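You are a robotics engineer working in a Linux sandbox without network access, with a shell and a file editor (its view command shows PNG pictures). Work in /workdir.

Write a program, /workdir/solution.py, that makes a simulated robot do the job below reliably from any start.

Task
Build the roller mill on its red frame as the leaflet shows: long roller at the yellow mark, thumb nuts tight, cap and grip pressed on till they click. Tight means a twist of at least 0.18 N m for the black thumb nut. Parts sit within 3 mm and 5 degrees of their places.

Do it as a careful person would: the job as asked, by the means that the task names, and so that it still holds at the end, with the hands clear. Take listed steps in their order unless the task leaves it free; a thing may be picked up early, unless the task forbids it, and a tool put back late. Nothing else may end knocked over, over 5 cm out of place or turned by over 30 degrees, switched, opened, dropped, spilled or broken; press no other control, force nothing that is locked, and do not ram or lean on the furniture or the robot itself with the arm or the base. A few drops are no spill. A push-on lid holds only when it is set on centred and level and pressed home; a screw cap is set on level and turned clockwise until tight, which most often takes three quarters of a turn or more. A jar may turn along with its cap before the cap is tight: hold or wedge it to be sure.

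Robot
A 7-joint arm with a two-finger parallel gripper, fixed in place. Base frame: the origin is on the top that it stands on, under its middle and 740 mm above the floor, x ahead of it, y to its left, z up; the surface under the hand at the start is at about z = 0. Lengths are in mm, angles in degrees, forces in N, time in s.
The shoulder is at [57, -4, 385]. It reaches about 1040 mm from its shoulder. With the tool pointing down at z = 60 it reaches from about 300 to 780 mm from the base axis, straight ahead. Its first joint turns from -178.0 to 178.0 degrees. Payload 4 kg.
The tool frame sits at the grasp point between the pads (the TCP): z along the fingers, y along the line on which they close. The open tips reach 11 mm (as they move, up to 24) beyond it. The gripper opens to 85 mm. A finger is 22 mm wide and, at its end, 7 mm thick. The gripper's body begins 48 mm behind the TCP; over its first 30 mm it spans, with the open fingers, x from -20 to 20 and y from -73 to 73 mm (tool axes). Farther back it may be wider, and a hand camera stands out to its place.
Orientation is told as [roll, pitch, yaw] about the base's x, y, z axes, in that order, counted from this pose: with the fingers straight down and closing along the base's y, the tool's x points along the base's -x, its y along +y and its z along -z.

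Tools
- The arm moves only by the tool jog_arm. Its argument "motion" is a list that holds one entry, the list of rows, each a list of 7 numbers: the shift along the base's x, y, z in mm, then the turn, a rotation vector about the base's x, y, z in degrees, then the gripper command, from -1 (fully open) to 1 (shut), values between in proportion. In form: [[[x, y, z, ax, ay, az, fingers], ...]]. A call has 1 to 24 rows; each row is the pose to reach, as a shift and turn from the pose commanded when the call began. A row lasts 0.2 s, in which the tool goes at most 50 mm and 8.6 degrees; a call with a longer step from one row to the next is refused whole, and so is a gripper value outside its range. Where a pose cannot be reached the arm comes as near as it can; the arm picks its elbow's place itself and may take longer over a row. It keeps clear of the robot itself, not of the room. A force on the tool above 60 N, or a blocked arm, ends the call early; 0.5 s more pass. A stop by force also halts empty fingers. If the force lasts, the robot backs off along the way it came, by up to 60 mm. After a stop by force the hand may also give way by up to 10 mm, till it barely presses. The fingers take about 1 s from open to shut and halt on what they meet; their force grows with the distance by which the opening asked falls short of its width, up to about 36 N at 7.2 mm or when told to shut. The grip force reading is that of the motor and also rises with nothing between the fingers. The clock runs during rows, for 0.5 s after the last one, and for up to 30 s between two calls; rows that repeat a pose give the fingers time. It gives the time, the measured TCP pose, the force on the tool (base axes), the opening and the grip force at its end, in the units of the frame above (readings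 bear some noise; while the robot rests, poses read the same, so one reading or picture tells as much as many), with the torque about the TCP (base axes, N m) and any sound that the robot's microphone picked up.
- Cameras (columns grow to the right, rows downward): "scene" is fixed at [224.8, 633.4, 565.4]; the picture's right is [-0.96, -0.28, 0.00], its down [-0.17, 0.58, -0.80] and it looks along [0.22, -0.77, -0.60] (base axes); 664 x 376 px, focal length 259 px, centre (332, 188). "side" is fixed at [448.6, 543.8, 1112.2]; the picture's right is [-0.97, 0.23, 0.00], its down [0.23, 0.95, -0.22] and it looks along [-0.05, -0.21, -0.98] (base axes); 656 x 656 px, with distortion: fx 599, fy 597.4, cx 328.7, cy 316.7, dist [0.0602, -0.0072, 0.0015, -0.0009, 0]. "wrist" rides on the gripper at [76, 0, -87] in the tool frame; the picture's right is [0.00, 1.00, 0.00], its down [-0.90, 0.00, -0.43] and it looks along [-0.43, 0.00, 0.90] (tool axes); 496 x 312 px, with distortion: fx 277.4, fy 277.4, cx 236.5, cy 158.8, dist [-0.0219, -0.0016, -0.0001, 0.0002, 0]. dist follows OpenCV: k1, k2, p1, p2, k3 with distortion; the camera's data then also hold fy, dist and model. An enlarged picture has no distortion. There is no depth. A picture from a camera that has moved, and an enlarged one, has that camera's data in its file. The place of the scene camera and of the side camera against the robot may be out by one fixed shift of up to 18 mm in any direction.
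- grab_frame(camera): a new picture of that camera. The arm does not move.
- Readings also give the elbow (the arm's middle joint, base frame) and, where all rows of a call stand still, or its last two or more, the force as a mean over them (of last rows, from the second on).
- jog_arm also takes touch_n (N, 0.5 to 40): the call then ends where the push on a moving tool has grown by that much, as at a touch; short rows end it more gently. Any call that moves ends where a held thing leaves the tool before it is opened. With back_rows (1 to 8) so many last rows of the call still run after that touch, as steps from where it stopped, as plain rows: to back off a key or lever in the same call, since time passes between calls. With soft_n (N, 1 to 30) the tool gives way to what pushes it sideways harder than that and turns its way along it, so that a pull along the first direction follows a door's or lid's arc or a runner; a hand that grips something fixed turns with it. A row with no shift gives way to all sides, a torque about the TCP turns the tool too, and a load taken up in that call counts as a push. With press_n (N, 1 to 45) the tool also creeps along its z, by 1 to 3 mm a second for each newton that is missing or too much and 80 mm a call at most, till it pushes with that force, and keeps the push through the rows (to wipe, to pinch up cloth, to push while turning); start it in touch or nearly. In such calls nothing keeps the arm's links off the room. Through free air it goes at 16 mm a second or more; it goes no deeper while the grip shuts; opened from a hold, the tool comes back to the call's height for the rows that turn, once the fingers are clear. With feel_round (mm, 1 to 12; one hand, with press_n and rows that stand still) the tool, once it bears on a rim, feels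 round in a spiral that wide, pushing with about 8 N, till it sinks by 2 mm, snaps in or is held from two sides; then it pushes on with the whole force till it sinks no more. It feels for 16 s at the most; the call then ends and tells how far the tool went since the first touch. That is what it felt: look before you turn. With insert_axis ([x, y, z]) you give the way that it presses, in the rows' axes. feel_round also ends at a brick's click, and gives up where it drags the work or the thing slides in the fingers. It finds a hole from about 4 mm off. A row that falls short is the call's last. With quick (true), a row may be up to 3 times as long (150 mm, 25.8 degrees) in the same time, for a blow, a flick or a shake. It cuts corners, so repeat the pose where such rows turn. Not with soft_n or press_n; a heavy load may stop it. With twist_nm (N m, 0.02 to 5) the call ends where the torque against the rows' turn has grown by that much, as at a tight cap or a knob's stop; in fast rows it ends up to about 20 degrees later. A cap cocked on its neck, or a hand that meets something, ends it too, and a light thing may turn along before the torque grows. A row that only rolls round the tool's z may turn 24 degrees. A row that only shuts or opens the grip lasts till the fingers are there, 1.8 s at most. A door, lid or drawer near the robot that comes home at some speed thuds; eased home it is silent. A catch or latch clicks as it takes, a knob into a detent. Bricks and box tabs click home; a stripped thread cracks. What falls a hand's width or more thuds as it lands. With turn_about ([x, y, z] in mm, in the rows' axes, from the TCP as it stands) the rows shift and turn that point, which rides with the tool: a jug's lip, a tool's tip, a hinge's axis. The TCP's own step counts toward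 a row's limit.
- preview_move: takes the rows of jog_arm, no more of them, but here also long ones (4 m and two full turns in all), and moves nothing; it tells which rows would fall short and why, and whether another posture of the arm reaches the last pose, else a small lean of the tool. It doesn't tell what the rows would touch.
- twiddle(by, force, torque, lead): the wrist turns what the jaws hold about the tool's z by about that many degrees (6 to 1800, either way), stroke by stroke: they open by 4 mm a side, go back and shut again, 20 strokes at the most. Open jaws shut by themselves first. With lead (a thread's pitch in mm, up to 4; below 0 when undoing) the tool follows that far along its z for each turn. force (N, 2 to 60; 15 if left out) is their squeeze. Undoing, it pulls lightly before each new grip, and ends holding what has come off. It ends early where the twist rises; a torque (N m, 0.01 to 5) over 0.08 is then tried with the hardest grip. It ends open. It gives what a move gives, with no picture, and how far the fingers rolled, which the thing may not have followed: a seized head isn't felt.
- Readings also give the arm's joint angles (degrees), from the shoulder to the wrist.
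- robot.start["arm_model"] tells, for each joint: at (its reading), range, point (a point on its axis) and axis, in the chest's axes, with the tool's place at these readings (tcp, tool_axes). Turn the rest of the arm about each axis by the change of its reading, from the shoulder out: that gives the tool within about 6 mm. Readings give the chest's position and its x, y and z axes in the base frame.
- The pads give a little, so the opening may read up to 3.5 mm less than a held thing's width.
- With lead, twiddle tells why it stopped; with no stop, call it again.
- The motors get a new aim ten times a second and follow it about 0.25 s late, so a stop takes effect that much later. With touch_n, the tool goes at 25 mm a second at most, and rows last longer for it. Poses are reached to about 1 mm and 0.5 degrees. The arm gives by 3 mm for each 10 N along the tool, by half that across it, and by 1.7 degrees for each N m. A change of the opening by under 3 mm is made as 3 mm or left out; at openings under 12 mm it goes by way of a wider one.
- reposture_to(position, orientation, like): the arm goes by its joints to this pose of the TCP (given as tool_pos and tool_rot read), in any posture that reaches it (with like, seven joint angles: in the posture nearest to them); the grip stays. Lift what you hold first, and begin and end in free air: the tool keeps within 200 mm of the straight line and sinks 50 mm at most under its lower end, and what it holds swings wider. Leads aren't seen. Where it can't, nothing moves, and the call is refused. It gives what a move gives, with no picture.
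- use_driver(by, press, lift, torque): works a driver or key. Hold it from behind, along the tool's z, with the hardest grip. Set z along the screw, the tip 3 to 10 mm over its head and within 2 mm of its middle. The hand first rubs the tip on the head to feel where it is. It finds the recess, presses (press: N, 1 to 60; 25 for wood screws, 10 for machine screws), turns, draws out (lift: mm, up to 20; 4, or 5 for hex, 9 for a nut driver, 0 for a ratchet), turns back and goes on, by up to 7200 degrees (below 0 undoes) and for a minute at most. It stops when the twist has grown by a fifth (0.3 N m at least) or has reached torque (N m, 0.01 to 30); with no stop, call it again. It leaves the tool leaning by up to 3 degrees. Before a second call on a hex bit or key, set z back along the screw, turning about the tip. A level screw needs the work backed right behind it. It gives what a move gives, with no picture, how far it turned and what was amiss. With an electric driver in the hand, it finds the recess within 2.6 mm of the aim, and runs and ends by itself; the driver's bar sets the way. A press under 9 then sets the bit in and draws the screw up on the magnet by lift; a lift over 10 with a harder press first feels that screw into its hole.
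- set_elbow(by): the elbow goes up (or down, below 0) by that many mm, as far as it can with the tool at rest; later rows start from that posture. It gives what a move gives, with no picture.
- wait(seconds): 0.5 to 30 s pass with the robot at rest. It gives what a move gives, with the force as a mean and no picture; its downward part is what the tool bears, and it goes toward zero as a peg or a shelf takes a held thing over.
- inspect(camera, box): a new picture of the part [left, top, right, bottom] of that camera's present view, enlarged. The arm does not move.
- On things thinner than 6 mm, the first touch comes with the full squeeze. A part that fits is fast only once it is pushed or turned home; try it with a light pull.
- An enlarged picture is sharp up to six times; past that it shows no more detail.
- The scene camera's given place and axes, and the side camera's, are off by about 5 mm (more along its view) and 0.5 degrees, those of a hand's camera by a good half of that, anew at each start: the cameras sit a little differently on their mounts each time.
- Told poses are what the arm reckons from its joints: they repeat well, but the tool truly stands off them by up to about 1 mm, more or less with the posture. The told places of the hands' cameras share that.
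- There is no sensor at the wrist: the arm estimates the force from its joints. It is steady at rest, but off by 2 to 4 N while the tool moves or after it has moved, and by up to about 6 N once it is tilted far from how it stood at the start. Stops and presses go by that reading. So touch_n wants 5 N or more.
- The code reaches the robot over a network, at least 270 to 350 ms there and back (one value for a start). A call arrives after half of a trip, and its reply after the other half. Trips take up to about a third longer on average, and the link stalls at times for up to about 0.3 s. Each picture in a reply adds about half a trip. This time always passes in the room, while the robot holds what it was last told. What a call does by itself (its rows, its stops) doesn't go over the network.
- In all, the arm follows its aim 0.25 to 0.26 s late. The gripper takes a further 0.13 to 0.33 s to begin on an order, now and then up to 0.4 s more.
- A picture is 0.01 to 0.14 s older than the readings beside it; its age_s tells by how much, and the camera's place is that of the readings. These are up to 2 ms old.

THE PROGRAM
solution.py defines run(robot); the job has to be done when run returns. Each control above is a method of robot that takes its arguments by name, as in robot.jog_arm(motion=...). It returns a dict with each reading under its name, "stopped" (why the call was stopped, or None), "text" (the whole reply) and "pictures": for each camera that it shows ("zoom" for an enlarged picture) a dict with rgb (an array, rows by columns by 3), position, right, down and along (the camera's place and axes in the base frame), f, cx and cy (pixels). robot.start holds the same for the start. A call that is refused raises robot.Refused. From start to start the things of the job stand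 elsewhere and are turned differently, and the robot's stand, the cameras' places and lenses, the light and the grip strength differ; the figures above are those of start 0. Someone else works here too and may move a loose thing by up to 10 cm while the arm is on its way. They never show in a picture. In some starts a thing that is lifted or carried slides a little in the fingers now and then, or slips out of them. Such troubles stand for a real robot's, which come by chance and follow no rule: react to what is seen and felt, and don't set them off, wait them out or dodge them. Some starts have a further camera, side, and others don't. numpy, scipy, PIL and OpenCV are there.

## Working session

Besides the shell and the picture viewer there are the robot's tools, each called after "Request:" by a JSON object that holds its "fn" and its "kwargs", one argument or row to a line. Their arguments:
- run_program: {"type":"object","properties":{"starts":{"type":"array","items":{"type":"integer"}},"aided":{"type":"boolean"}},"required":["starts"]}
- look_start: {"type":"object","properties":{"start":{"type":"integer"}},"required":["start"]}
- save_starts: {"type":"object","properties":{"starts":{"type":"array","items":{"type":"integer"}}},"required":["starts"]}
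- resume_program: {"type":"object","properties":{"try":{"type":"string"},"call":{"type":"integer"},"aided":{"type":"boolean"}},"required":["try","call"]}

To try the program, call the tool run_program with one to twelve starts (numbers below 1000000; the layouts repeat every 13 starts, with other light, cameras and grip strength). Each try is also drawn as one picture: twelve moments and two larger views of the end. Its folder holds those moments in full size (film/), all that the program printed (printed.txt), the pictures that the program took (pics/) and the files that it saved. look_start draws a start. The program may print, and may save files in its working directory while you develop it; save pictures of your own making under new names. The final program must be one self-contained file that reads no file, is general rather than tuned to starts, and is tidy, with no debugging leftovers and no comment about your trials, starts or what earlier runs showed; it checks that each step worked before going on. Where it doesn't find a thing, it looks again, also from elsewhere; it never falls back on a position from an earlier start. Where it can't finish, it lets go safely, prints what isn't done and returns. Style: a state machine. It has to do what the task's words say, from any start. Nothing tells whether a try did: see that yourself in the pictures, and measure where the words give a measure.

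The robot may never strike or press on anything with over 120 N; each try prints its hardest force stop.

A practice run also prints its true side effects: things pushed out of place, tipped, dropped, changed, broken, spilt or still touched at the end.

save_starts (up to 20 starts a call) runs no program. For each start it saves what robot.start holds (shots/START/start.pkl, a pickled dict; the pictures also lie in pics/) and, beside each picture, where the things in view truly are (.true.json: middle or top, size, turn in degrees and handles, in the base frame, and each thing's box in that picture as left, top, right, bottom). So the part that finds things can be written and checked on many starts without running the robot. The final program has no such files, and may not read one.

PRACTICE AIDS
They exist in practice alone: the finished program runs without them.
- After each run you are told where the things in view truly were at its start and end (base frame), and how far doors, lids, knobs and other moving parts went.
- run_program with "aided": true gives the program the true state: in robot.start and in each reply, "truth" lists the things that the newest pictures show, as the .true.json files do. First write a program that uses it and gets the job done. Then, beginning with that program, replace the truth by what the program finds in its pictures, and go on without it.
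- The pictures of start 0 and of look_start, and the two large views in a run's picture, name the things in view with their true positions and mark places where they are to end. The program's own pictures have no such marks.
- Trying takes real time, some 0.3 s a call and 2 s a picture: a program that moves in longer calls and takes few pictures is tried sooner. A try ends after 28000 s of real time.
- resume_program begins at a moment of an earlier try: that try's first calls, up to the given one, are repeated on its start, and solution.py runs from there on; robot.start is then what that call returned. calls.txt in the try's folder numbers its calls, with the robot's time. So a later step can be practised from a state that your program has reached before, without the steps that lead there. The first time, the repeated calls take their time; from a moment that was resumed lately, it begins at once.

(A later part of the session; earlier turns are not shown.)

```bash
cd /workdir && cat src/h_find.py
```

```text
# ---------------------------------------------------------------- finding things

SURVEY_DISTANCE = 460.0
FAINT_MATCH, SURE_MATCH = 0.2, 0.62  # between these shares, a new find has to be seen from a second side too
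ON_TOP = (3, 3, 0.1, 0, 0, 4)  # how far a resting thing may be from where it is thought to be


@dataclass(eq=False)
class Find:
    thing: Thing
    score: float
    view: View


def ranked(finds):
    return sorted(finds, key=lambda find: -find.score)


def same(a, b):
    return a.kind is b.kind and norm(a.middle - b.middle) < 12 and abs(a.tilt - b.tilt) < 20


def opened(mask, size):
    return cv2.morphologyEx(mask.astype(np.uint8), cv2.MORPH_OPEN, np.ones((size, size), np.uint8)) > 0


def patches(mask):
    """The connected patches of a mask, largest first."""
    count, labels, stats, _ = cv2.connectedComponentsWithStats(mask.astype(np.uint8))
    return [labels == k for k in sorted(range(1, count), key=lambda k: -stats[k, cv2.CC_STAT_AREA])[:40]]


def silhouette(view, shape, pose):
    mask = np.zeros(view.size[::-1], np.uint8)
    for hull in shape.hulls:
        cv2.fillConvexPoly(mask, cv2.convexHull(np.rint(view.project(apply(pose, hull))).astype(np.int32)), 1)
    return mask > 0


def lies(kind, rest):
    """The turns about the upright at which a resting thing has to be tried."""
    period = kind.period if abs(rest[2, 2]) > 0.99 else 360
    return steps(0, period, np.clip(420 / norm(kind.size), 3, 14))[:-1] if period else [0]


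def over_table(view, world):
    """The pixels that look onto the table or what stands on it."""
    return (world.inside_table(view.ground[::2, ::2]) > 5).repeat(2, 0).repeat(2, 1)


class Sight:
    """A picture, with what the known things hide of it."""

    def __init__(self, view, world):
        self.view, self.screens = view, world.blockers() + view.hand
        self.bare = ~view.covered(self.screens, 0)
        self.free = self.bare | view.covered([(top.kind.shape, top.pose) for top in world.tops()], 0)  # a loose thing may show here
        self.table = self.bare & over_table(view, world)

    def likeness(self, thing):
        """How much the picture looks as it would with this thing in it, apart from the match of its edges."""
        view, kind = self.view, thing.kind
        mask = silhouette(view, kind.shape, thing.pose)
        inner = mask & self.free
        shown = 1 - hidden(self.screens, apply(thing.pose, kind.shape.skin[::3]) + 1.5 * UP, view.eye).mean()
        if inner.sum() <= 0.45 * mask.sum() or shown < 0.45 or not view.covers(view.project(thing.corners), -5).all():
            return 0.0
        coloured = np.mean(view.blueness[inner] < -0.2 if kind.warm else view.blueness[inner] > -0.3)
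        if kind.black:
            coloured *= np.mean(view.rgb[inner][:, 2] < 0.85 * np.median(view.rgb[..., 2]))
        solid = 1 if kind in MIRRORS and thing.tilt < 45 else np.mean(view.blueness[inner] < 0.3)
        weight = 0.92 if thing.tilt > 150 else 1.3 if kind in MIRRORS and thing.tilt > 80 and self.bare[mask].all() else 1
        outside = cv2.distanceTransform(np.uint8(~mask), cv2.DIST_L2, 3) * norm(thing.middle - view.eye) / view.focal
        fringe = np.mean((self.table & (view.blueness < 0.15))[(outside > 2) & (outside < 5)])
        even = 1 if self.table[mask].all() else evenness(view, kind.shape, thing.pose, self.screens)
        return np.prod(np.minimum(1, np.add((coloured, solid, shown, even, 0.85 - 1.2 * fringe), 0.25))) * weight


def recognise(view, point, reach, kinds, world):
    """The things that may rest within reach (mm) of where a picture shows a point, best first."""
    blockers, sight, pixel, finds = world.blockers(), Sight(view, world), view.project(point)[0], []
    for kind, rest in [(kind, rest) for kind in kinds for rest in kind.rests]:
        height = apply(rest, kind.middle)[2]
        levels = {world.level(view.on_level(pixel, height + 14) + reach * heading(a)) for a in range(0, 360, 45)}
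        slid = []
        for level, yaw in product(levels | {0.0}, lies(kind, rest)):
            pose = shift(*view.on_level(pixel, level + height) - UP * height) @ spin(z=yaw) @ rest
            score, pose = slide(view, kind.shape, pose, reach + 0.25 * norm(kind.size), blur=2.0)
            if world.bears(Thing(kind, pose), level):
                slid.append((score, pose))
        for _, pose in sorted(slid, key=lambda pair: -pair[0])[:3]:
            pose, match = locate([view], kind.shape, pose, (2, 2, 0.5, 0, 0, 6), blockers)
            thing = Thing(kind, pose)
            finds.append(Find(thing, match * sight.likeness(thing), view))
    return ranked(finds)


def reconsider(finds, second, world):
    """What the finds at one place turn out to be with a picture from a second side; the thing may lean or lie on something."""
    blockers, sight = world.blockers(), Sight(second, world)

    def fitted(find, pose, spread, bonus):
        pose, match = locate([find.view, second], find.thing.kind.shape, pose, (*spread, 0.7, 0.7, 0.7), blockers, COARSE)
        thing = Thing(find.thing.kind, pose)
        return Find(thing, (match * sight.likeness(thing) + bonus) * (thing.corners[:, 2].min() > -3), second)

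    resting = ranked(fitted(find, find.thing.pose, ON_TOP, 0) for find in finds)
    if resting[0].score > SURE_MATCH:
        return resting[0]
    leans = [np.eye(4)] + [spin(*lean * heading(a)) for lean, a in product((16, 34), range(0, 360, 45))]
    slid = [(*triangulate((find.view, second), find.thing.kind.shape, turned_about(find.thing.pose, find.thing.middle, lean),
                          (8, 25), blockers), find) for find, lean in product(finds, leans)]
    leaning = [fitted(find, pose, (3, 3, 3, 6, 6, 6), -0.07) for _, pose, find in sorted(slid, key=lambda each: -each[0])[:14]]
    return ranked(resting + leaning)[0]


class Finder:
    def __init__(self, robot, world, arm, camera):
        self.robot, self.world, self.arm, self.camera = robot, world, arm, camera
        self.leads = []  # places that are worth a second look
        self.doubtful = []  # for each place, the finds that a second look has yet to bear out
        self.likely = []  # finds that it left in some doubt: they count only where nothing better turns up
        self.mistaken = []  # things that it did not bear out

    def table_in_scene(self):
        """The middle of the table within the arm's reach, as the fixed camera shows it."""
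        picture = self.robot.start["pictures"]["scene"]
        view = View(picture, cast=colour_cast(picture))
        points = view.ground[opened(view.blueness > 0.55 * TABLE_BLUE, 5) & ~view.covered(self.world.blockers(), 25)]
        cells = np.unique(np.rint(points[abs(norm(points) - 520) < 220] / 30), axis=0) * 30
        return cells.mean(0) if len(cells) else self.arm.pose[:3, 3] * (1, 1, 0)

    def overview(self):
        """A wide picture, which also tells how far the table reaches."""
        view = self.camera.look()
        free = ~view.covered(view.hand + self.world.blockers(), 5) & (norm(view.ground - view.eye) < 1200)
        for patch in patches(opened(free & (view.blueness > 0.65 * TABLE_BLUE), 5)):
            if patch.sum() > 1500:
                self.world.add_table(view.ground[patch])
        return view

    def unexplained(self, view, odd):
        """Those of the odd pixels that lie within the table's outline and show no known thing."""
        return opened(odd & over_table(view, self.world) & ~view.covered(view.hand + self.world.blockers(), 3.5), 3)

    def survey(self, focus, study, done, slant=8.0):
        """Looks over the table, from the focus outward, and studies each picture until done() holds."""
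        grid = np.array([(x, y, 0.0) for x, y in product(range(-870, 900, 30), repeat=2) if np.hypot(x, y) < 920])
        target, visited, self.leads, pictures = focus * (1, 1, 0), [], [], 0
        while not done() and target is not None and pictures < 20:
            visited.append(target)
            grid = grid[norm(grid - target) > 45]
            if self.camera.go_see(target, SURVEY_DISTANCE, slant):
                view, pictures = self.overview(), pictures + 1
                study(view)
                screens = view.hand + self.world.blockers(*self.world.loose(), *self.world.tops())
                grid = grid[~view.covers(view.project(grid), 30) | (norm(grid - view.eye) > 650)
                            | hidden(screens, grid, view.eye, 8)]
            todo = grid[self.world.inside_table(grid) > 10]
            todo = todo[~hidden([(STAND.shape, np.eye(4))], todo, (0, 0, 1e5))]
            settled = np.array(visited + [thing.middle * (1, 1, 0) for thing in self.world.loose()])
            target = min((lead for lead in self.leads if norm(settled - lead).min() > 40), key=lambda lead: norm(lead - focus), default=None)
            if len(todo) and (target is None or norm(target - focus) > 200):
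                target = todo[np.argmax((norm(todo[:, None] - todo) < 160) @ np.exp(-norm(todo - focus) / 250))]
        return done()

    def find_parts(self, view, kinds):
        """Recognises what stands out from the table in a wide picture; what stays unclear becomes a lead."""
        tensor = view.field(1.0)
        edgy = cv2.dilate(np.uint8(tensor[..., 0] + tensor[..., 1] > 5), np.ones((5, 5), np.uint8)) > 0
        level = cv2.morphologyEx(cv2.GaussianBlur(view.blueness, (0, 0), 2), cv2.MORPH_CLOSE, np.ones((25, 25), np.uint8))
        odd = edgy & (view.blueness < np.maximum(0.25 * TABLE_BLUE, np.minimum(level, TABLE_BLUE) - 0.14))
        cut_off = view.covered(view.hand, 7) | ~np.pad(np.ones(view.size[::-1] - 8, bool), 4)
        for _ in range(30):
            patch = next(iter(patches(self.unexplained(view, odd))), None)
            if patch is None or not kinds():
                break
            points = view.on_level(np.argwhere(patch)[:, ::-1], 10)
            area = patch.sum() * (norm(points.mean(0) - view.eye) / view.focal) ** 2
            if area < 90:
                break
            warm = np.mean(view.blueness[patch] < -0.25)
            coloured = [kind for kind in kinds() if (warm > 0.15 if kind.warm else warm < 0.7)]
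            if area > 16000 or norm(points.mean(0)) > 930:
                self.world.clutter.extend(points[::len(points) // 30 + 1])
                odd &= ~patch
            elif np.any(patch & cut_off) or not self.consider(self.identify(points, coloured)):
                self.leads.append(points.mean(0) * (1, 1, 0))
                odd &= ~patch
        self.confirm(kinds)

    def identify(self, points, kinds):
        """Looks closely at the place of these points; gives the likeliest finds there."""
        finds, reach = [], 0.5 * norm(np.ptp(points, axis=0))
        for small, margin in ((True, 22), (False, 72)):
            sized = [kind for kind in kinds if (kind.size.max() < 50) == small]
            if sized and not (finds and finds[0].score > 0.55):
                finds = ranked(finds + recognise(self.camera.look(points, margin), points.mean(0), reach, sized, self.world))
        note("  identify", finds[0].view.number if finds else None, points.mean(0), [(f.thing.kind.name, round(f.thing.tilt), round(float(f.score), 2)) for f in finds[:9:2]])  #D
        return [find for find in finds if find.score > FAINT_MATCH and not any(same(find.thing, other) for other in self.mistaken)][:5]

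    def consider(self, finds):
        """Takes in a sure find that stands free, and keeps the others for a second look; tells whether it took one in."""
        if finds and finds[0].score > SURE_MATCH and self.world.clearance(finds[0].thing.corners, enough=8, table=False) >= 8:
            return self.add(finds[0])
        self.doubtful += [finds] if finds else []
        return False

    def add(self, find):
        """Takes a find into the world, in place of less sure ones that it would be inside of; tells whether it did."""
        thing, rivals = find.thing, self.world.near(find.thing, -3)
        if self.world.holds_something(thing.middle) or any(rival.score > find.score for rival in rivals):
            return False
        thing.score, self.world.things = find.score, [other for other in self.world.things if other not in rivals]
        if thing.kind in SHAFT_ENDS and thing.tilt < 10:
            ends = {kind: self.shaft_end(Thing(kind, thing.pose), (1, 1, 0.5, 0, 0, 6))[1] for kind in SHAFT_ENDS}
            thing.kind = max(ends, key=ends.get)
            note("    ends", list(ends.values()))  #D
        if thing.kind.reversible and thing.tilt > 90:
            thing.pose = thing.upended
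        self.world.things.append(thing)
        note("found", thing.kind.name, thing.middle, thing.tilt, find.score, [r.kind.name for r in rivals] or "")  #D
        return True

    def confirm(self, kinds):
        """Looks at the doubtful finds from a second side, the likeliest first, and takes in those that it bears out."""
        doubtful, self.doubtful = sorted(self.doubtful, key=lambda finds: -finds[0].score), []
        for finds in doubtful:
            finds = [find for find in finds if find.thing.kind in kinds() and not self.world.holds_something(find.thing.middle)]
            place = finds[0].thing.middle if finds else None
            if finds and self.camera.go_see(place, SURVEY_DISTANCE, 25, bearing(place - finds[0].view.eye) + 110):
                second = self.camera.look(finds[0].thing.corners, 28)
                more = recognise(second, place, 15, {find.thing.kind for find in finds}, self.world)[:3]
                find = reconsider(finds + [Find(each.thing, 0, finds[0].view) for each in more], second, self.world)
                note("  second look", finds[0].view.number, second.number, find.thing.kind.name, find.thing.middle, "tilt", find.thing.tilt, "score", find.score, "from", finds[0].score)  #D
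                if find.score < CLEAR_MATCH or not self.add(find):
                    self.mistaken += [each.thing for each in finds]
                    self.likely += [find] if find.score > WEAK_MATCH else []

    def take_in_likely(self, kinds, least):
        for find in ranked(self.likely):
            if find.score > least and find.thing.kind in kinds():
                self.likely.remove(find)
                self.add(find)

    def forget_moved(self):
        """Forgets the parts on the table that are no longer in their places, where a fallen one may lie instead."""
        for thing in sorted(self.world.loose(), key=lambda thing: bearing(thing.middle)):
            if not self.world.level(thing.middle) and self.camera.go_see(thing.middle, SURVEY_DISTANCE, 12) and not self.refit(thing):
                self.world.things.remove(thing)

    def search_tops(self, focus, kinds, slant):
        """Looks for parts that rest on the mill or the tray, where no blue lies behind them."""
        for top in sorted(self.world.tops(), key=lambda top: norm((top.middle - focus)[:2])):
            if kinds() and self.camera.go_see(top.pose[:3, 3], SURVEY_DISTANCE, slant):
                low, high = top.kind.shape.blocks[0]
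                cells = product(steps(low[0] + 20, high[0] - 20, 60), steps(low[1] + 20, high[1] - 20, 60), [high[2] + 10])
                places = [self.identify(apply(top.pose, np.add(cell, [(-25, -25, 0), (25, 25, 0)])), kinds()) for cell in cells]
                self.doubtful = sorted(filter(None, places), key=lambda finds: -finds[0].score)[:4]
                self.confirm(kinds)

    def shaft_end(self, roller, spread):
        """The pose of a standing roller as the hexagon of its shaft shows it, and the match."""
        shape = SHAFT_ENDS[roller.kind]
        view = self.camera.look(apply(roller.pose, shape.points), 6, 7)
        blockers = self.world.blockers(roller)
        return best(locate_near(view, shape, roller.pose @ spin(z=yaw), spread, blockers) for yaw in range(-30, 30, 10))

    def refit(self, thing, spread=ON_TOP):
        """Looks at a thing again and corrects its pose; tells whether it is still there."""
        shape, blockers = thing.kind.shape, self.world.blockers(thing)
        view = self.camera.look(thing.corners, 12)
        starts = [thing.pose] + [slide(view, shape, thing.pose @ spin(z=yaw), 9, blockers, 2.0)[1]
                                 for yaw in (range(-30, 30, 10) if thing.kind is GEAR else [0])]
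        pose, match = best(locate([view], shape, start, spread, blockers, COARSE[1:]) for start in starts)
        if 180 in thing.kind.tilts and abs(wrap(thing.tilt, 90)) < 5:
            upended = slide(view, shape, Thing(thing.kind, pose).upended, 9, blockers, 2.0)[1]
            other, other_match = locate([view], shape, upended, spread, blockers, COARSE[1:])
            note("  upended", other_match, "as it is", match)  #D
            if other_match > match + (0.03 if thing.tilt > 45 else -0.02):
                pose, match = other, other_match
        note("  refit", view.number, thing.kind.name, "match", match, "by", apply(pose, thing.kind.middle) - thing.middle, rotvec(pose @ inverse(thing.pose)))  #D
        expected = thing.kind in MIRRORS or thing.score > CLEAR_MATCH and norm((pose - thing.pose)[:3, 3]) < 1.5
        there = match > (WEAK_MATCH if expected else GOOD_MATCH)
        if there:
            thing.pose = pose
        return there

    def refit_load(self):
        """Measures how the load sits in the fingers, also where it has slid or swung; tells whether it is seen."""
        arm, thing = self.arm, self.arm.load
        shape, blockers = thing.kind.shape, self.world.blockers(thing)
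        spread = (1.5, 0.4, 0.4, 0.5, 1.5, 4 if thing.kind is GEAR else 1)
        view = self.camera.look(thing.corners, 8, 7)
        fits = [locate([view], shape, shift(z=-slid) @ thing.pose, spread, blockers, COARSE, arm.pose) for slid in (0, 2.5, 5)]
        pose, match = max(fits, key=lambda fit: fit[1] + 0.05 * (fit is fits[0]))
        if match < 0.55:
            note("  load poor", view.number, match)  #D
            wide, pads = self.camera.look(thing.corners, 30, 3), shift(z=tip(arm.gap) - 8)
            starts = [arm.pose @ shift(x, 0, z) @ pads @ spin(y=turn) @ inverse(pads) @ arm.hold
                      for x, z, turn in product((0, -4, 4), (0, -4, 4, 8), (0, -5, 5, -10, 10, -16, 16, -24, 24))]
            starts += [shift(z=-slid) @ thing.pose for slid in np.arange(12, 0.3 * thing.kind.size[2], 4)]
            starts += [thing.pose @ spin(z=turn) for turn in (-15, 15) if thing.kind is GEAR]
            rough = sorted((locate([wide], shape, start, (3, 0.3, 3, 0.3, 4, 1), blockers, COARSE[:6], arm.pose) for start in starts),
                           key=lambda pair: -pair[1])
            fits = [locate([view, wide], shape, start, spread, blockers, COARSE[2:], arm.pose) for start, _ in rough[:5]]
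            pose, match = max([(pose, match + 0.04)] + fits, key=lambda fit: fit[1] - angle_between(fit[0][:3, 2], thing.pose[:3, 2]) / 120)
        note("  load", view.number, thing.kind.name, "match", match, "by", (apply(pose, thing.kind.middle) - thing.middle) @ arm.pose[:3, :3], rotvec(pose @ inverse(thing.pose)) @ arm.pose[:3, :3], "gap", arm.gap, "F", arm.force[2])  #D
        if match > WEAK_MATCH:
            thing.pose, arm.hold = pose, inverse(arm.pose) @ pose
        return match > WEAK_MATCH

    def find_board(self, kind, view):
        """Looks for the frame or the tray among the large warm patches of a picture."""
        found, spread = [], (5, 5, 5 if kind is FRAME else 0.02, 0, 0, 3)
        for patch in patches(self.unexplained(view, view.blueness < -0.3))[:3]:
            spot = view.on_level(np.argwhere(patch)[:, ::-1].mean(0), 25) * (1, 1, 0)
            if patch.sum() * (norm(spot - view.eye) / view.focal) ** 2 > 9000:
                slid = [slide(view, kind.shape, shift(*spot) @ spin(z=yaw), 90) for yaw in range(0, 360, 3)]
                for _, pose in sorted(slid, key=lambda pair: -pair[0])[:6]:
                    pose = slide(view, kind.shape, pose, 10)[1]
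                    found.append(locate([view], kind.shape, pose, spread))
        pose, match = best(found)
        note("board", kind.name, sorted(round(m, 2) for _, m in found))  #D
        if match < 0.4 or not view.covers(view.project(pose[:3, 3]), 30)[0]:
            return None
        close = self.camera.look(apply(pose, kind.corners), 8)
        turns = [locate([close], kind.shape, pose @ spin(z=yaw), spread, reaches=COARSE) for yaw in (0, 180)]
        if kind is FRAME:
            colours = [sample(close.rgb, close.project(apply(pose, MARK)))[:, 0].mean(0) + 10 for pose, _ in turns]
            pose, match = turns[int(np.argmax([green / blue for _, green, blue in colours]))]
        else:
            pose, match = best(turns)
        note("  close", pose[:3, 3], bearing(pose[:3, 0]), [m for _, m in turns])  #D
        if match < 0.35:
            return None
        self.world.things.append(Thing(kind, pose, loose=False))
        return self.world.things[-1]

    def check_tray(self):
        """Forgets the tray and what stood on it if it is no longer where it was."""
        world, tray = self.world, self.world.one(TRAY)
        if tray and self.camera.go_see(tray.middle, SURVEY_DISTANCE, 12):
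            on_it = [thing for thing in world.loose() if world.level(thing.middle) == world.level(tray.middle)]
            if not self.refit(tray):
                world.things = [thing for thing in world.things if thing not in (tray, *on_it)]
                world.unknown_below = 160.0

    def calibrate(self):
        """Finds how the camera sits on the hand, from the finger pads and from the frame seen from all sides.

        Gives the wide pictures that were taken on the way.
        """
        frame, camera, arm = self.world.one(FRAME), self.camera, self.arm
        pads, frames, wide = [], [], []
        for opening in (66, 24):
            arm.grip(opening)
            shape = pad_sides(arm.gap)
            pads.append([(camera.look(), shape), (camera.look(apply(arm.pose, shape.points), 10), shape)])
            for view, _ in pads[-1]:
                view.hand = []
        arm.grip(WIDE_OPEN)
        for turn in (0, 90, 180, 270):
            if camera.go_see(frame.pose[:3, 3], SURVEY_DISTANCE, 25, bearing(frame.pose[:3, 0]) + turn):
                wide.append(self.overview())
                frames.append([(wide[-1], FRAME.shape), (camera.look(frame.corners, 10), FRAME.shape)])
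        camera.correction, frame.pose, match = mounting(pads, frames, camera.mount, frame.pose)
        if match < WEAK_MATCH:
            raise Trouble("the camera could not be calibrated")
        for view in wide:
            view.correct(camera.correction)
        return wide

    def find_leaflet(self, views):
        """Finds the leaflet behind the frame by its outline against the table."""
        frame = self.world.one(FRAME).pose
        outlines = [view.two_tone(view.blueness > 0.45 * TABLE_BLUE) for view in views]
        front = max(outlines, key=lambda view: -view.pose[:3, 2] @ frame[:3, 1])
        seeds = [frame @ shift(x, y) @ spin(z=yaw) @ spin(x=LEAFLET_LEAN)
                 for x, y, yaw in product(range(-160, 161, 80), range(-300, -130, 40), range(-18, 19, 3))]
        slid = sorted((slide(front, LEAFLET.shape, seed, 45, blur=2.5) for seed in seeds), key=lambda pair: -pair[0])
        found = [locate(outlines, LEAFLET.shape, pose, (20, 20, 0, 1, 0, 4), self.world.blockers(), COARSE, frame)
                 for _, pose in slid[:8]]
        pose, match = best(found)
        note("leaflet", (inverse(frame) @ pose)[:3, 3], rotvec(inverse(frame) @ pose), [round(m, 2) for _, m in found])  #D
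        if match > 0.15:
            self.world.things.append(Thing(LEAFLET, pose, loose=False))


def mounting(pads, frames, mount, frame_pose):
    """The camera's correction and the frame's pose that agree best with these (wide, enlarged) pairs of pictures."""
    def on_hand(correction):
        return lambda values: inverse(mount @ correction @ nudge(values[:6]))

    def on_table(told, k):
        return lambda values: (inverse(told @ correction @ nudge(values[:6]))
                               @ shift(*values[12 + 3 * k:15 + 3 * k]) @ frame_pose @ nudge(values[6:12]))

    tries = []
    for start in product(steps(-7.5, 7.5, 3), steps(-6, 6, 3), steps(-10, 10, 5)):
        values, matches = adjust([(*wide, on_hand(shift(*start)), ()) for wide, _ in pads], [3, 3, 3, 0.02, 0.02, 0.05])
        tries.append((np.mean(matches), shift(*start) @ nudge(values)))
    correction = max(tries, key=lambda pair: pair[0])[1]
    note("pads", sorted(round(m, 2) for m, _ in tries)[::-1], correction[:3, 3])  #D
    spread = np.array([0, 0, 0, 0, 0, 0, 6, 6, 6, 0.05, 0.05, 1] + [0.5] * 3 * len(frames)) + 1e-3
    for which, reaches in ((0, COARSE), (0, COARSE[4:]), (1, COARSE[3:])):
        terms = [(*pair[which], on_hand(correction), ()) for pair in pads]
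        terms += [(*pair[which], on_table(pair[which][0].told, k), ()) for k, pair in enumerate(frames)]
        values, matches = adjust(terms, spread, reaches)
        correction, frame_pose = correction @ nudge(values[:6]), frame_pose @ nudge(values[6:12])
        spread[:6] = 1, 1, 1, 0.3, 0.3, 0.3
        note("mounting", correction[:3, 3], rotvec(correction), frame_pose[:3, 3], rotvec(frame_pose), np.array(matches), values[12:])  #D
    return correction, frame_pose, min(np.mean(matches[:len(pads)]), np.mean(matches[len(pads):]))
```

```bash
cd /workdir && cat src/c_models.py | sed -n 1,206p; python dev/ov2.py 45_98 "[92,147,151,152,198,236,237,162,163]" 3 0.9
```

```text
# ---------------------------------------------------------------- the things of the job

HOLE, SLOT, ROD, CRANK_PIN = 17.0, 41.5, 66.0, 66.3
MARK = [(20.9, 39, 14.3), (17, 43, 14.3), (25, 43, 14.3)]  # points of the yellow mark on the frame
LEAFLET_LEAN = 30


@dataclass(eq=False)
class Kind:
    """A sort of thing. Its z axis is the one that points up in the finished mill."""
    name: str
    shape: Shape
    pinches: tuple = ()  # where the pads may take it: (x, lowest z, highest z, width along y)
    tilts: tuple = (0,)  # the turns about y at which it rests on a level top
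    period: int = 0  # the turn about z after which it looks the same; 0 for a round thing
    rolls: tuple = ()  # the turns about x at which it rests too
    put_at: tuple = (0, 90)  # the tilts at which it may be let go on the table
    reversible: bool = False  # either end may point up
    warm: bool = False  # bronze, wood, yellow or red, rather than grey
    black: bool = False
    balance: float = None  # the height of a heavy thing's centre of mass: held far beside it, the thing swings
    berth: float = 0.0  # the room that the hand always leaves it
    handle: tuple = None  # a round part of it by which it can be fetched from any side: (kind, pose)

    @cached_property
    def corners(self):
        return np.vstack(self.shape.hulls)

    @cached_property
    def middle(self):
        return (self.corners.min(0) + self.corners.max(0)) / 2

    @cached_property
    def size(self):
        return np.ptp(self.corners, axis=0)

    @cached_property
    def rests(self):
        return [self.resting(spin(y=tilt)) for tilt in self.tilts] + [self.resting(spin(x=roll)) for roll in self.rolls]

    def resting(self, turn):
        """Its pose at this turn on a level top, with its middle over the origin."""
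        pose = turn @ shift(*-self.middle)
        return shift(z=-apply(pose, self.corners)[:, 2].min()) @ pose


@dataclass(eq=False)
class Thing:
    kind: Kind
    pose: np.ndarray
    loose: bool = True
    score: float = 1.0  # how sure its finding was

    @property
    def middle(self):
        return apply(self.pose, self.kind.middle)

    @property
    def corners(self):
        return apply(self.pose, self.kind.corners)

    @property
    def tilt(self):
        return tilt_of(self.pose)

    @property
    def upended(self):
        return turned_about(self.pose, self.middle, spin(*180 * self.pose[:3, 1]))


def frame_shape():
    """The frame on its board; the yellow mark lies at +x, +y."""
    shape = Shape(1.5).solid(-110, 110, -50, 50, 0, 14).rectangle(-109.7, 109.7, -49.7, 49.7, 14)
    shape.solid(-83, 83, -28.9, 28.9, 14, 30).rectangle(-83, 83, -28.9, 28.9, 30).solid(-131, 131, -12, 12, 0, 4)
    for side in (-1, 1):
        shape.ring(8.5, 30, side * HOLE).core(4, 30, 125.3, side * ROD).ring(3.05, 126.3, side * ROD)
        x = side * SLOT
        shape.solid(x - 5.7, x + 5.7, -28.3, 28.3, 30, 41.5).rectangle(x - 5.7, x + 5.7, -28.3, 28.3, 41.5)
        shape.rectangle(x - 3.05, x + 3.05, -25.5, 25.5, 41.5)
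    return shape.rectangle(6, 35.8, 31.6, 47.5, 14.3).outline([(20.9, 32.3), (9.2, 46.4), (32.6, 46.4)], 14.3)


def tray_shape():
    shape = Shape(2).solid(-110, 110, -95, 95, 0, 28).rectangle(-110, 110, -95, 95, 28)
    for x in (-80, -25):
        shape.ring(9, 28, x, 60).ring(9, 28, x, 5).ring(6, 28, x, -60)
    for y in (60, 5):
        shape.core(7, 28, 36, 30, y).core(3.4, 36, 43.7, 30, y).core(3.4, 28, 50, 85, y)
    return shape.solid(29, 41, -84, -26, 28, 40).solid(79, 91, -84, -26, 28, 40)


def leaflet_shape():
    """The leaflet's sheet, with z up along it and y toward its reader."""
    shape = Shape(5).solid(-210, 210, -130, 0, 0, 297)
    for x in (-210, 210):
        shape.line((x, 0, 0), (x, 0, 297))
    return shape.line((-210, 0, 0), (210, 0, 0)).line((-210, 0, 297), (210, 0, 297))


def roller_shape(hexagon_top):
    shape = Shape(0.8).cylinder(5, 0, 14).cylinder(16.2, 14, 74, top=1, foot=1).cylinder(5, 74, 100.3)
    return shape.core(4.6, 100.3, hexagon_top)


def shaft_end(hexagon_top):
    """The hexagon of a roller's shaft, which shows how the roller is turned."""
    return Shape(0.4).core(4.2, 100, hexagon_top - 1.1).hexagon(8.66, hexagon_top - 1, 102)


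def gear_shape():
    tooth = [(13.55, -2.8, 0), (19.65, -1.05, 0), (19.65, 1.05, 0), (13.55, 2.8, 0)]
    teeth = np.vstack([apply(spin(z=30 * k), tooth) for k in range(12)])[:, :2]
    shape = Shape(0.6).core(19.6, 0, 8).outline(teeth, 0).outline(teeth, 8).cylinder(9.55, 8, 20)
    for tooth_tip in teeth[norm(teeth) > 19]:
        shape.line((*tooth_tip, 0), (*tooth_tip, 8))
    return shape.hexagon(9.05, 0).hexagon(9.05, 20)


def crank_shape():
    shape = Shape(0.8).cylinder(10.55, 0, 10).cylinder(4, 9, 36, CRANK_PIN, top=0.75).block(7, 75.8, -6.55, 6.55, 0, 8.9)
    hexagon = [heading(30 + 60 * k)[:2] * 5.22 for k in range(6)]
    return shape.outline(hexagon, 0).outline(hexagon, 10)


def with_plate(shape, foot):
    for side, z in product((-1, 1), (foot, foot + 12)):
        shape.ring(8.5, z, side * HOLE).ring(4.7, z, side * ROD)
    return shape.block(-83, 83, -28, 28, foot, foot + 12)


FRAME = Kind("frame", frame_shape(), period=360)
TRAY = Kind("tray", tray_shape(), period=360)
LEAFLET = Kind("leaflet", leaflet_shape(), period=360, berth=6)
BUSH = Kind("bush", Shape(0.6).cylinder(8, 0, 10.5, foot=1).cylinder(11, 10.5, 18, top=0.5).ring(6.55, 18).ring(5.6, 0),
            ((0, 11, 17.6, 22), (0, 1, 10, 16)), (0, 73, 90, 180), warm=True)
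PANEL = Kind("cheek panel", Shape(1.2).block(-2.4, 2.4, -24.9, 24.9, 0, 73.3),
             ((0, 50, 72, 50), (-2.4, 46, 54, 50), (2.4, 46, 54, 50)), (0, 90), 180, rolls=(90,),
             put_at=(90,), reversible=True)
ROLLER_PINCHES = ((0, 77, 112, 10), (0, 37, 59, 32.4))
LONG_ROLLER = Kind("long roller", roller_shape(129).cylinder(3.4, 129, 138, top=0.75), ROLLER_PINCHES, (0, 90), balance=48)
SHORT_ROLLER = Kind("short roller", roller_shape(119).ring(3.6, 119), ROLLER_PINCHES, (0, 90), balance=47)
WASHER = Kind("washer", Shape(0.6).cylinder(11.9, 0, 5).ring(6.1, 5), ((0, 0, 5, 24),), put_at=(0,), reversible=True)
TUBE = Kind("spacer tube", Shape(0.8).cylinder(7.9, 0, 74).ring(4.6, 74).ring(4.6, 0), ((0, 50, 73, 16),), (0, 90),
            reversible=True)
PLATE = Kind("bearing plate", with_plate(Shape(1.2), 0), ((0, 1.5, 12, 56), (-30, 1.5, 12, 56), (30, 1.5, 12, 56)),
             period=180, rolls=(90,), put_at=(0,), reversible=True, warm=True)
NUT = Kind("thumb nut", Shape(0.6).cylinder(7.9, 0, 4.8).cylinder(14.1, 4.8, 16.2, top=0.5).ring(4.85, 16.2).ring(4.3, 0),
           ((0, 5, 15.6, 28.5),), (0, 90, 180), black=True)
GEAR = Kind("gear", gear_shape(), ((0, 9.5, 20, 19), (0, 0.5, 7.5, 39)), (0, 90, 130, 180), 60, put_at=(0, 60, 90))
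PIN = Kind("crank pin", Shape(0.8).cylinder(4, 9, 36).core(32, 0, 11), ((0, 15, 35, 8),))
CRANK = Kind("crank", crank_shape(), ((24, 1.3, 8.9, 13),), (0, 161), 360, rolls=(90, -90), put_at=(0, 35, 65),
             handle=(PIN, shift(CRANK_PIN)))
CAP = Kind("cap", Shape(0.6).cylinder(9.55, 0, 13.8, top=2).ring(4, 0), ((0, 1.3, 11.6, 19),), (0, 90, 180), warm=True)
GRIP = Kind("grip", Shape(0.7).cylinder(11.05, 0, 40.1, top=3, foot=1).ring(5.3, 0).ring(11.05, 28.1),
            ((0, 12, 36, 22),), (0, 90, 180), warm=True)

MIRRORS = (LONG_ROLLER, SHORT_ROLLER, TUBE)  # their flanks take on the colours round them
PLATED_FRAME = with_plate(frame_shape(), 104)
SHAFT_ENDS = {LONG_ROLLER: shaft_end(130).cylinder(3.4, 130, 138, top=0.75),
              SHORT_ROLLER: shaft_end(119).hexagon(6.65, 119)}
CRANKED_END = Shape(0.5).cylinder(10.55, 120, 130).cylinder(3.4, 130, 138, top=0.75)  # the long roller's, with the crank's hub
TRAY_PLACES = [(WASHER, (30, 60, 36.3)), (WASHER, (30, 5, 36.3)), (TUBE, (85, 60, 28)), (TUBE, (85, 5, 28)),
               (PANEL, (35, -55, 28)), (PANEL, (85, -55, 28))]

# ---------------------------------------------------------------- the robot's own shape

STAND = Kind("stand", Shape(20).solid(-92, 122, -136, 217, 68, 102).core(122, 0, 68).core(52, 100, 300, 58)
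             .core(30, 100, 1500, -58, 170).core(47, 100, 112, -58, 170).core(70, 810, 1500, -5, 165), berth=4)
HAND_BODY = (Shape(4.5).solid(-22, 22, -77, 77, -102, -51).core(43, -170, -98).core(50, -340, -170)
             .solid(-59, -30, -19, 19, -170, -83).solid(38, 102, -16, 16, -170, -84).solid(30, 80, -49, 49, -178, -140))
CAMERA_ON_HAND = np.array([76.0, 0.0, -87.0])


def tip(gap):
    """How far the fingertips reach beyond the TCP."""
    return np.sqrt(57.15 ** 2 - (gap / 2 - 6.2) ** 2) - 32.75


@lru_cache(maxsize=None)
def fingers(gap):
    shape, inner, end = Shape(1.5), gap / 2, tip(gap)
    for side in (-1, 1):
        shape.solid(-11, 11, side * inner, side * (inner + 7), end - 38, end)
        shape.solid(-8, 8, side * (inner + 7), side * (inner + 13), end - 38, end - 6.5)
        shape.solid(-14, 14, side * (inner + 1), side * (inner + 20), -50, end - 38)
        shape.solid(-14, 14, side * (inner + 20), side * (inner + 33), -50, end - 43)
        shape.solid(-15, 15, side * (inner + 33), side * min(inner + 52, 76), -51, end - 54)
    return shape.solid(-20, 20, -26, 26, -51, -48)


@lru_cache(maxsize=None)
def hand_points(gap):
    return np.vstack([fingers(gap).skin, HAND_BODY.skin])


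def pad_sides(gap):
    """The grey sides of the pads, which the hand camera sees in every picture."""
    shape, end = Shape(1.0), tip(gap)
    for side in (-1, 1):
        for out in (1.85, 7.0):
            shape.line((11, side * (gap / 2 + out), end - 36), (11, side * (gap / 2 + out), end - 5))
        for z in (end - 36.95, end - 2.6):
            shape.trace(np.array([(11, side * (gap / 2 + out), z) for out in np.linspace(2.4, 6.4, 20)]), (0, 1, 0))
    return shape
```

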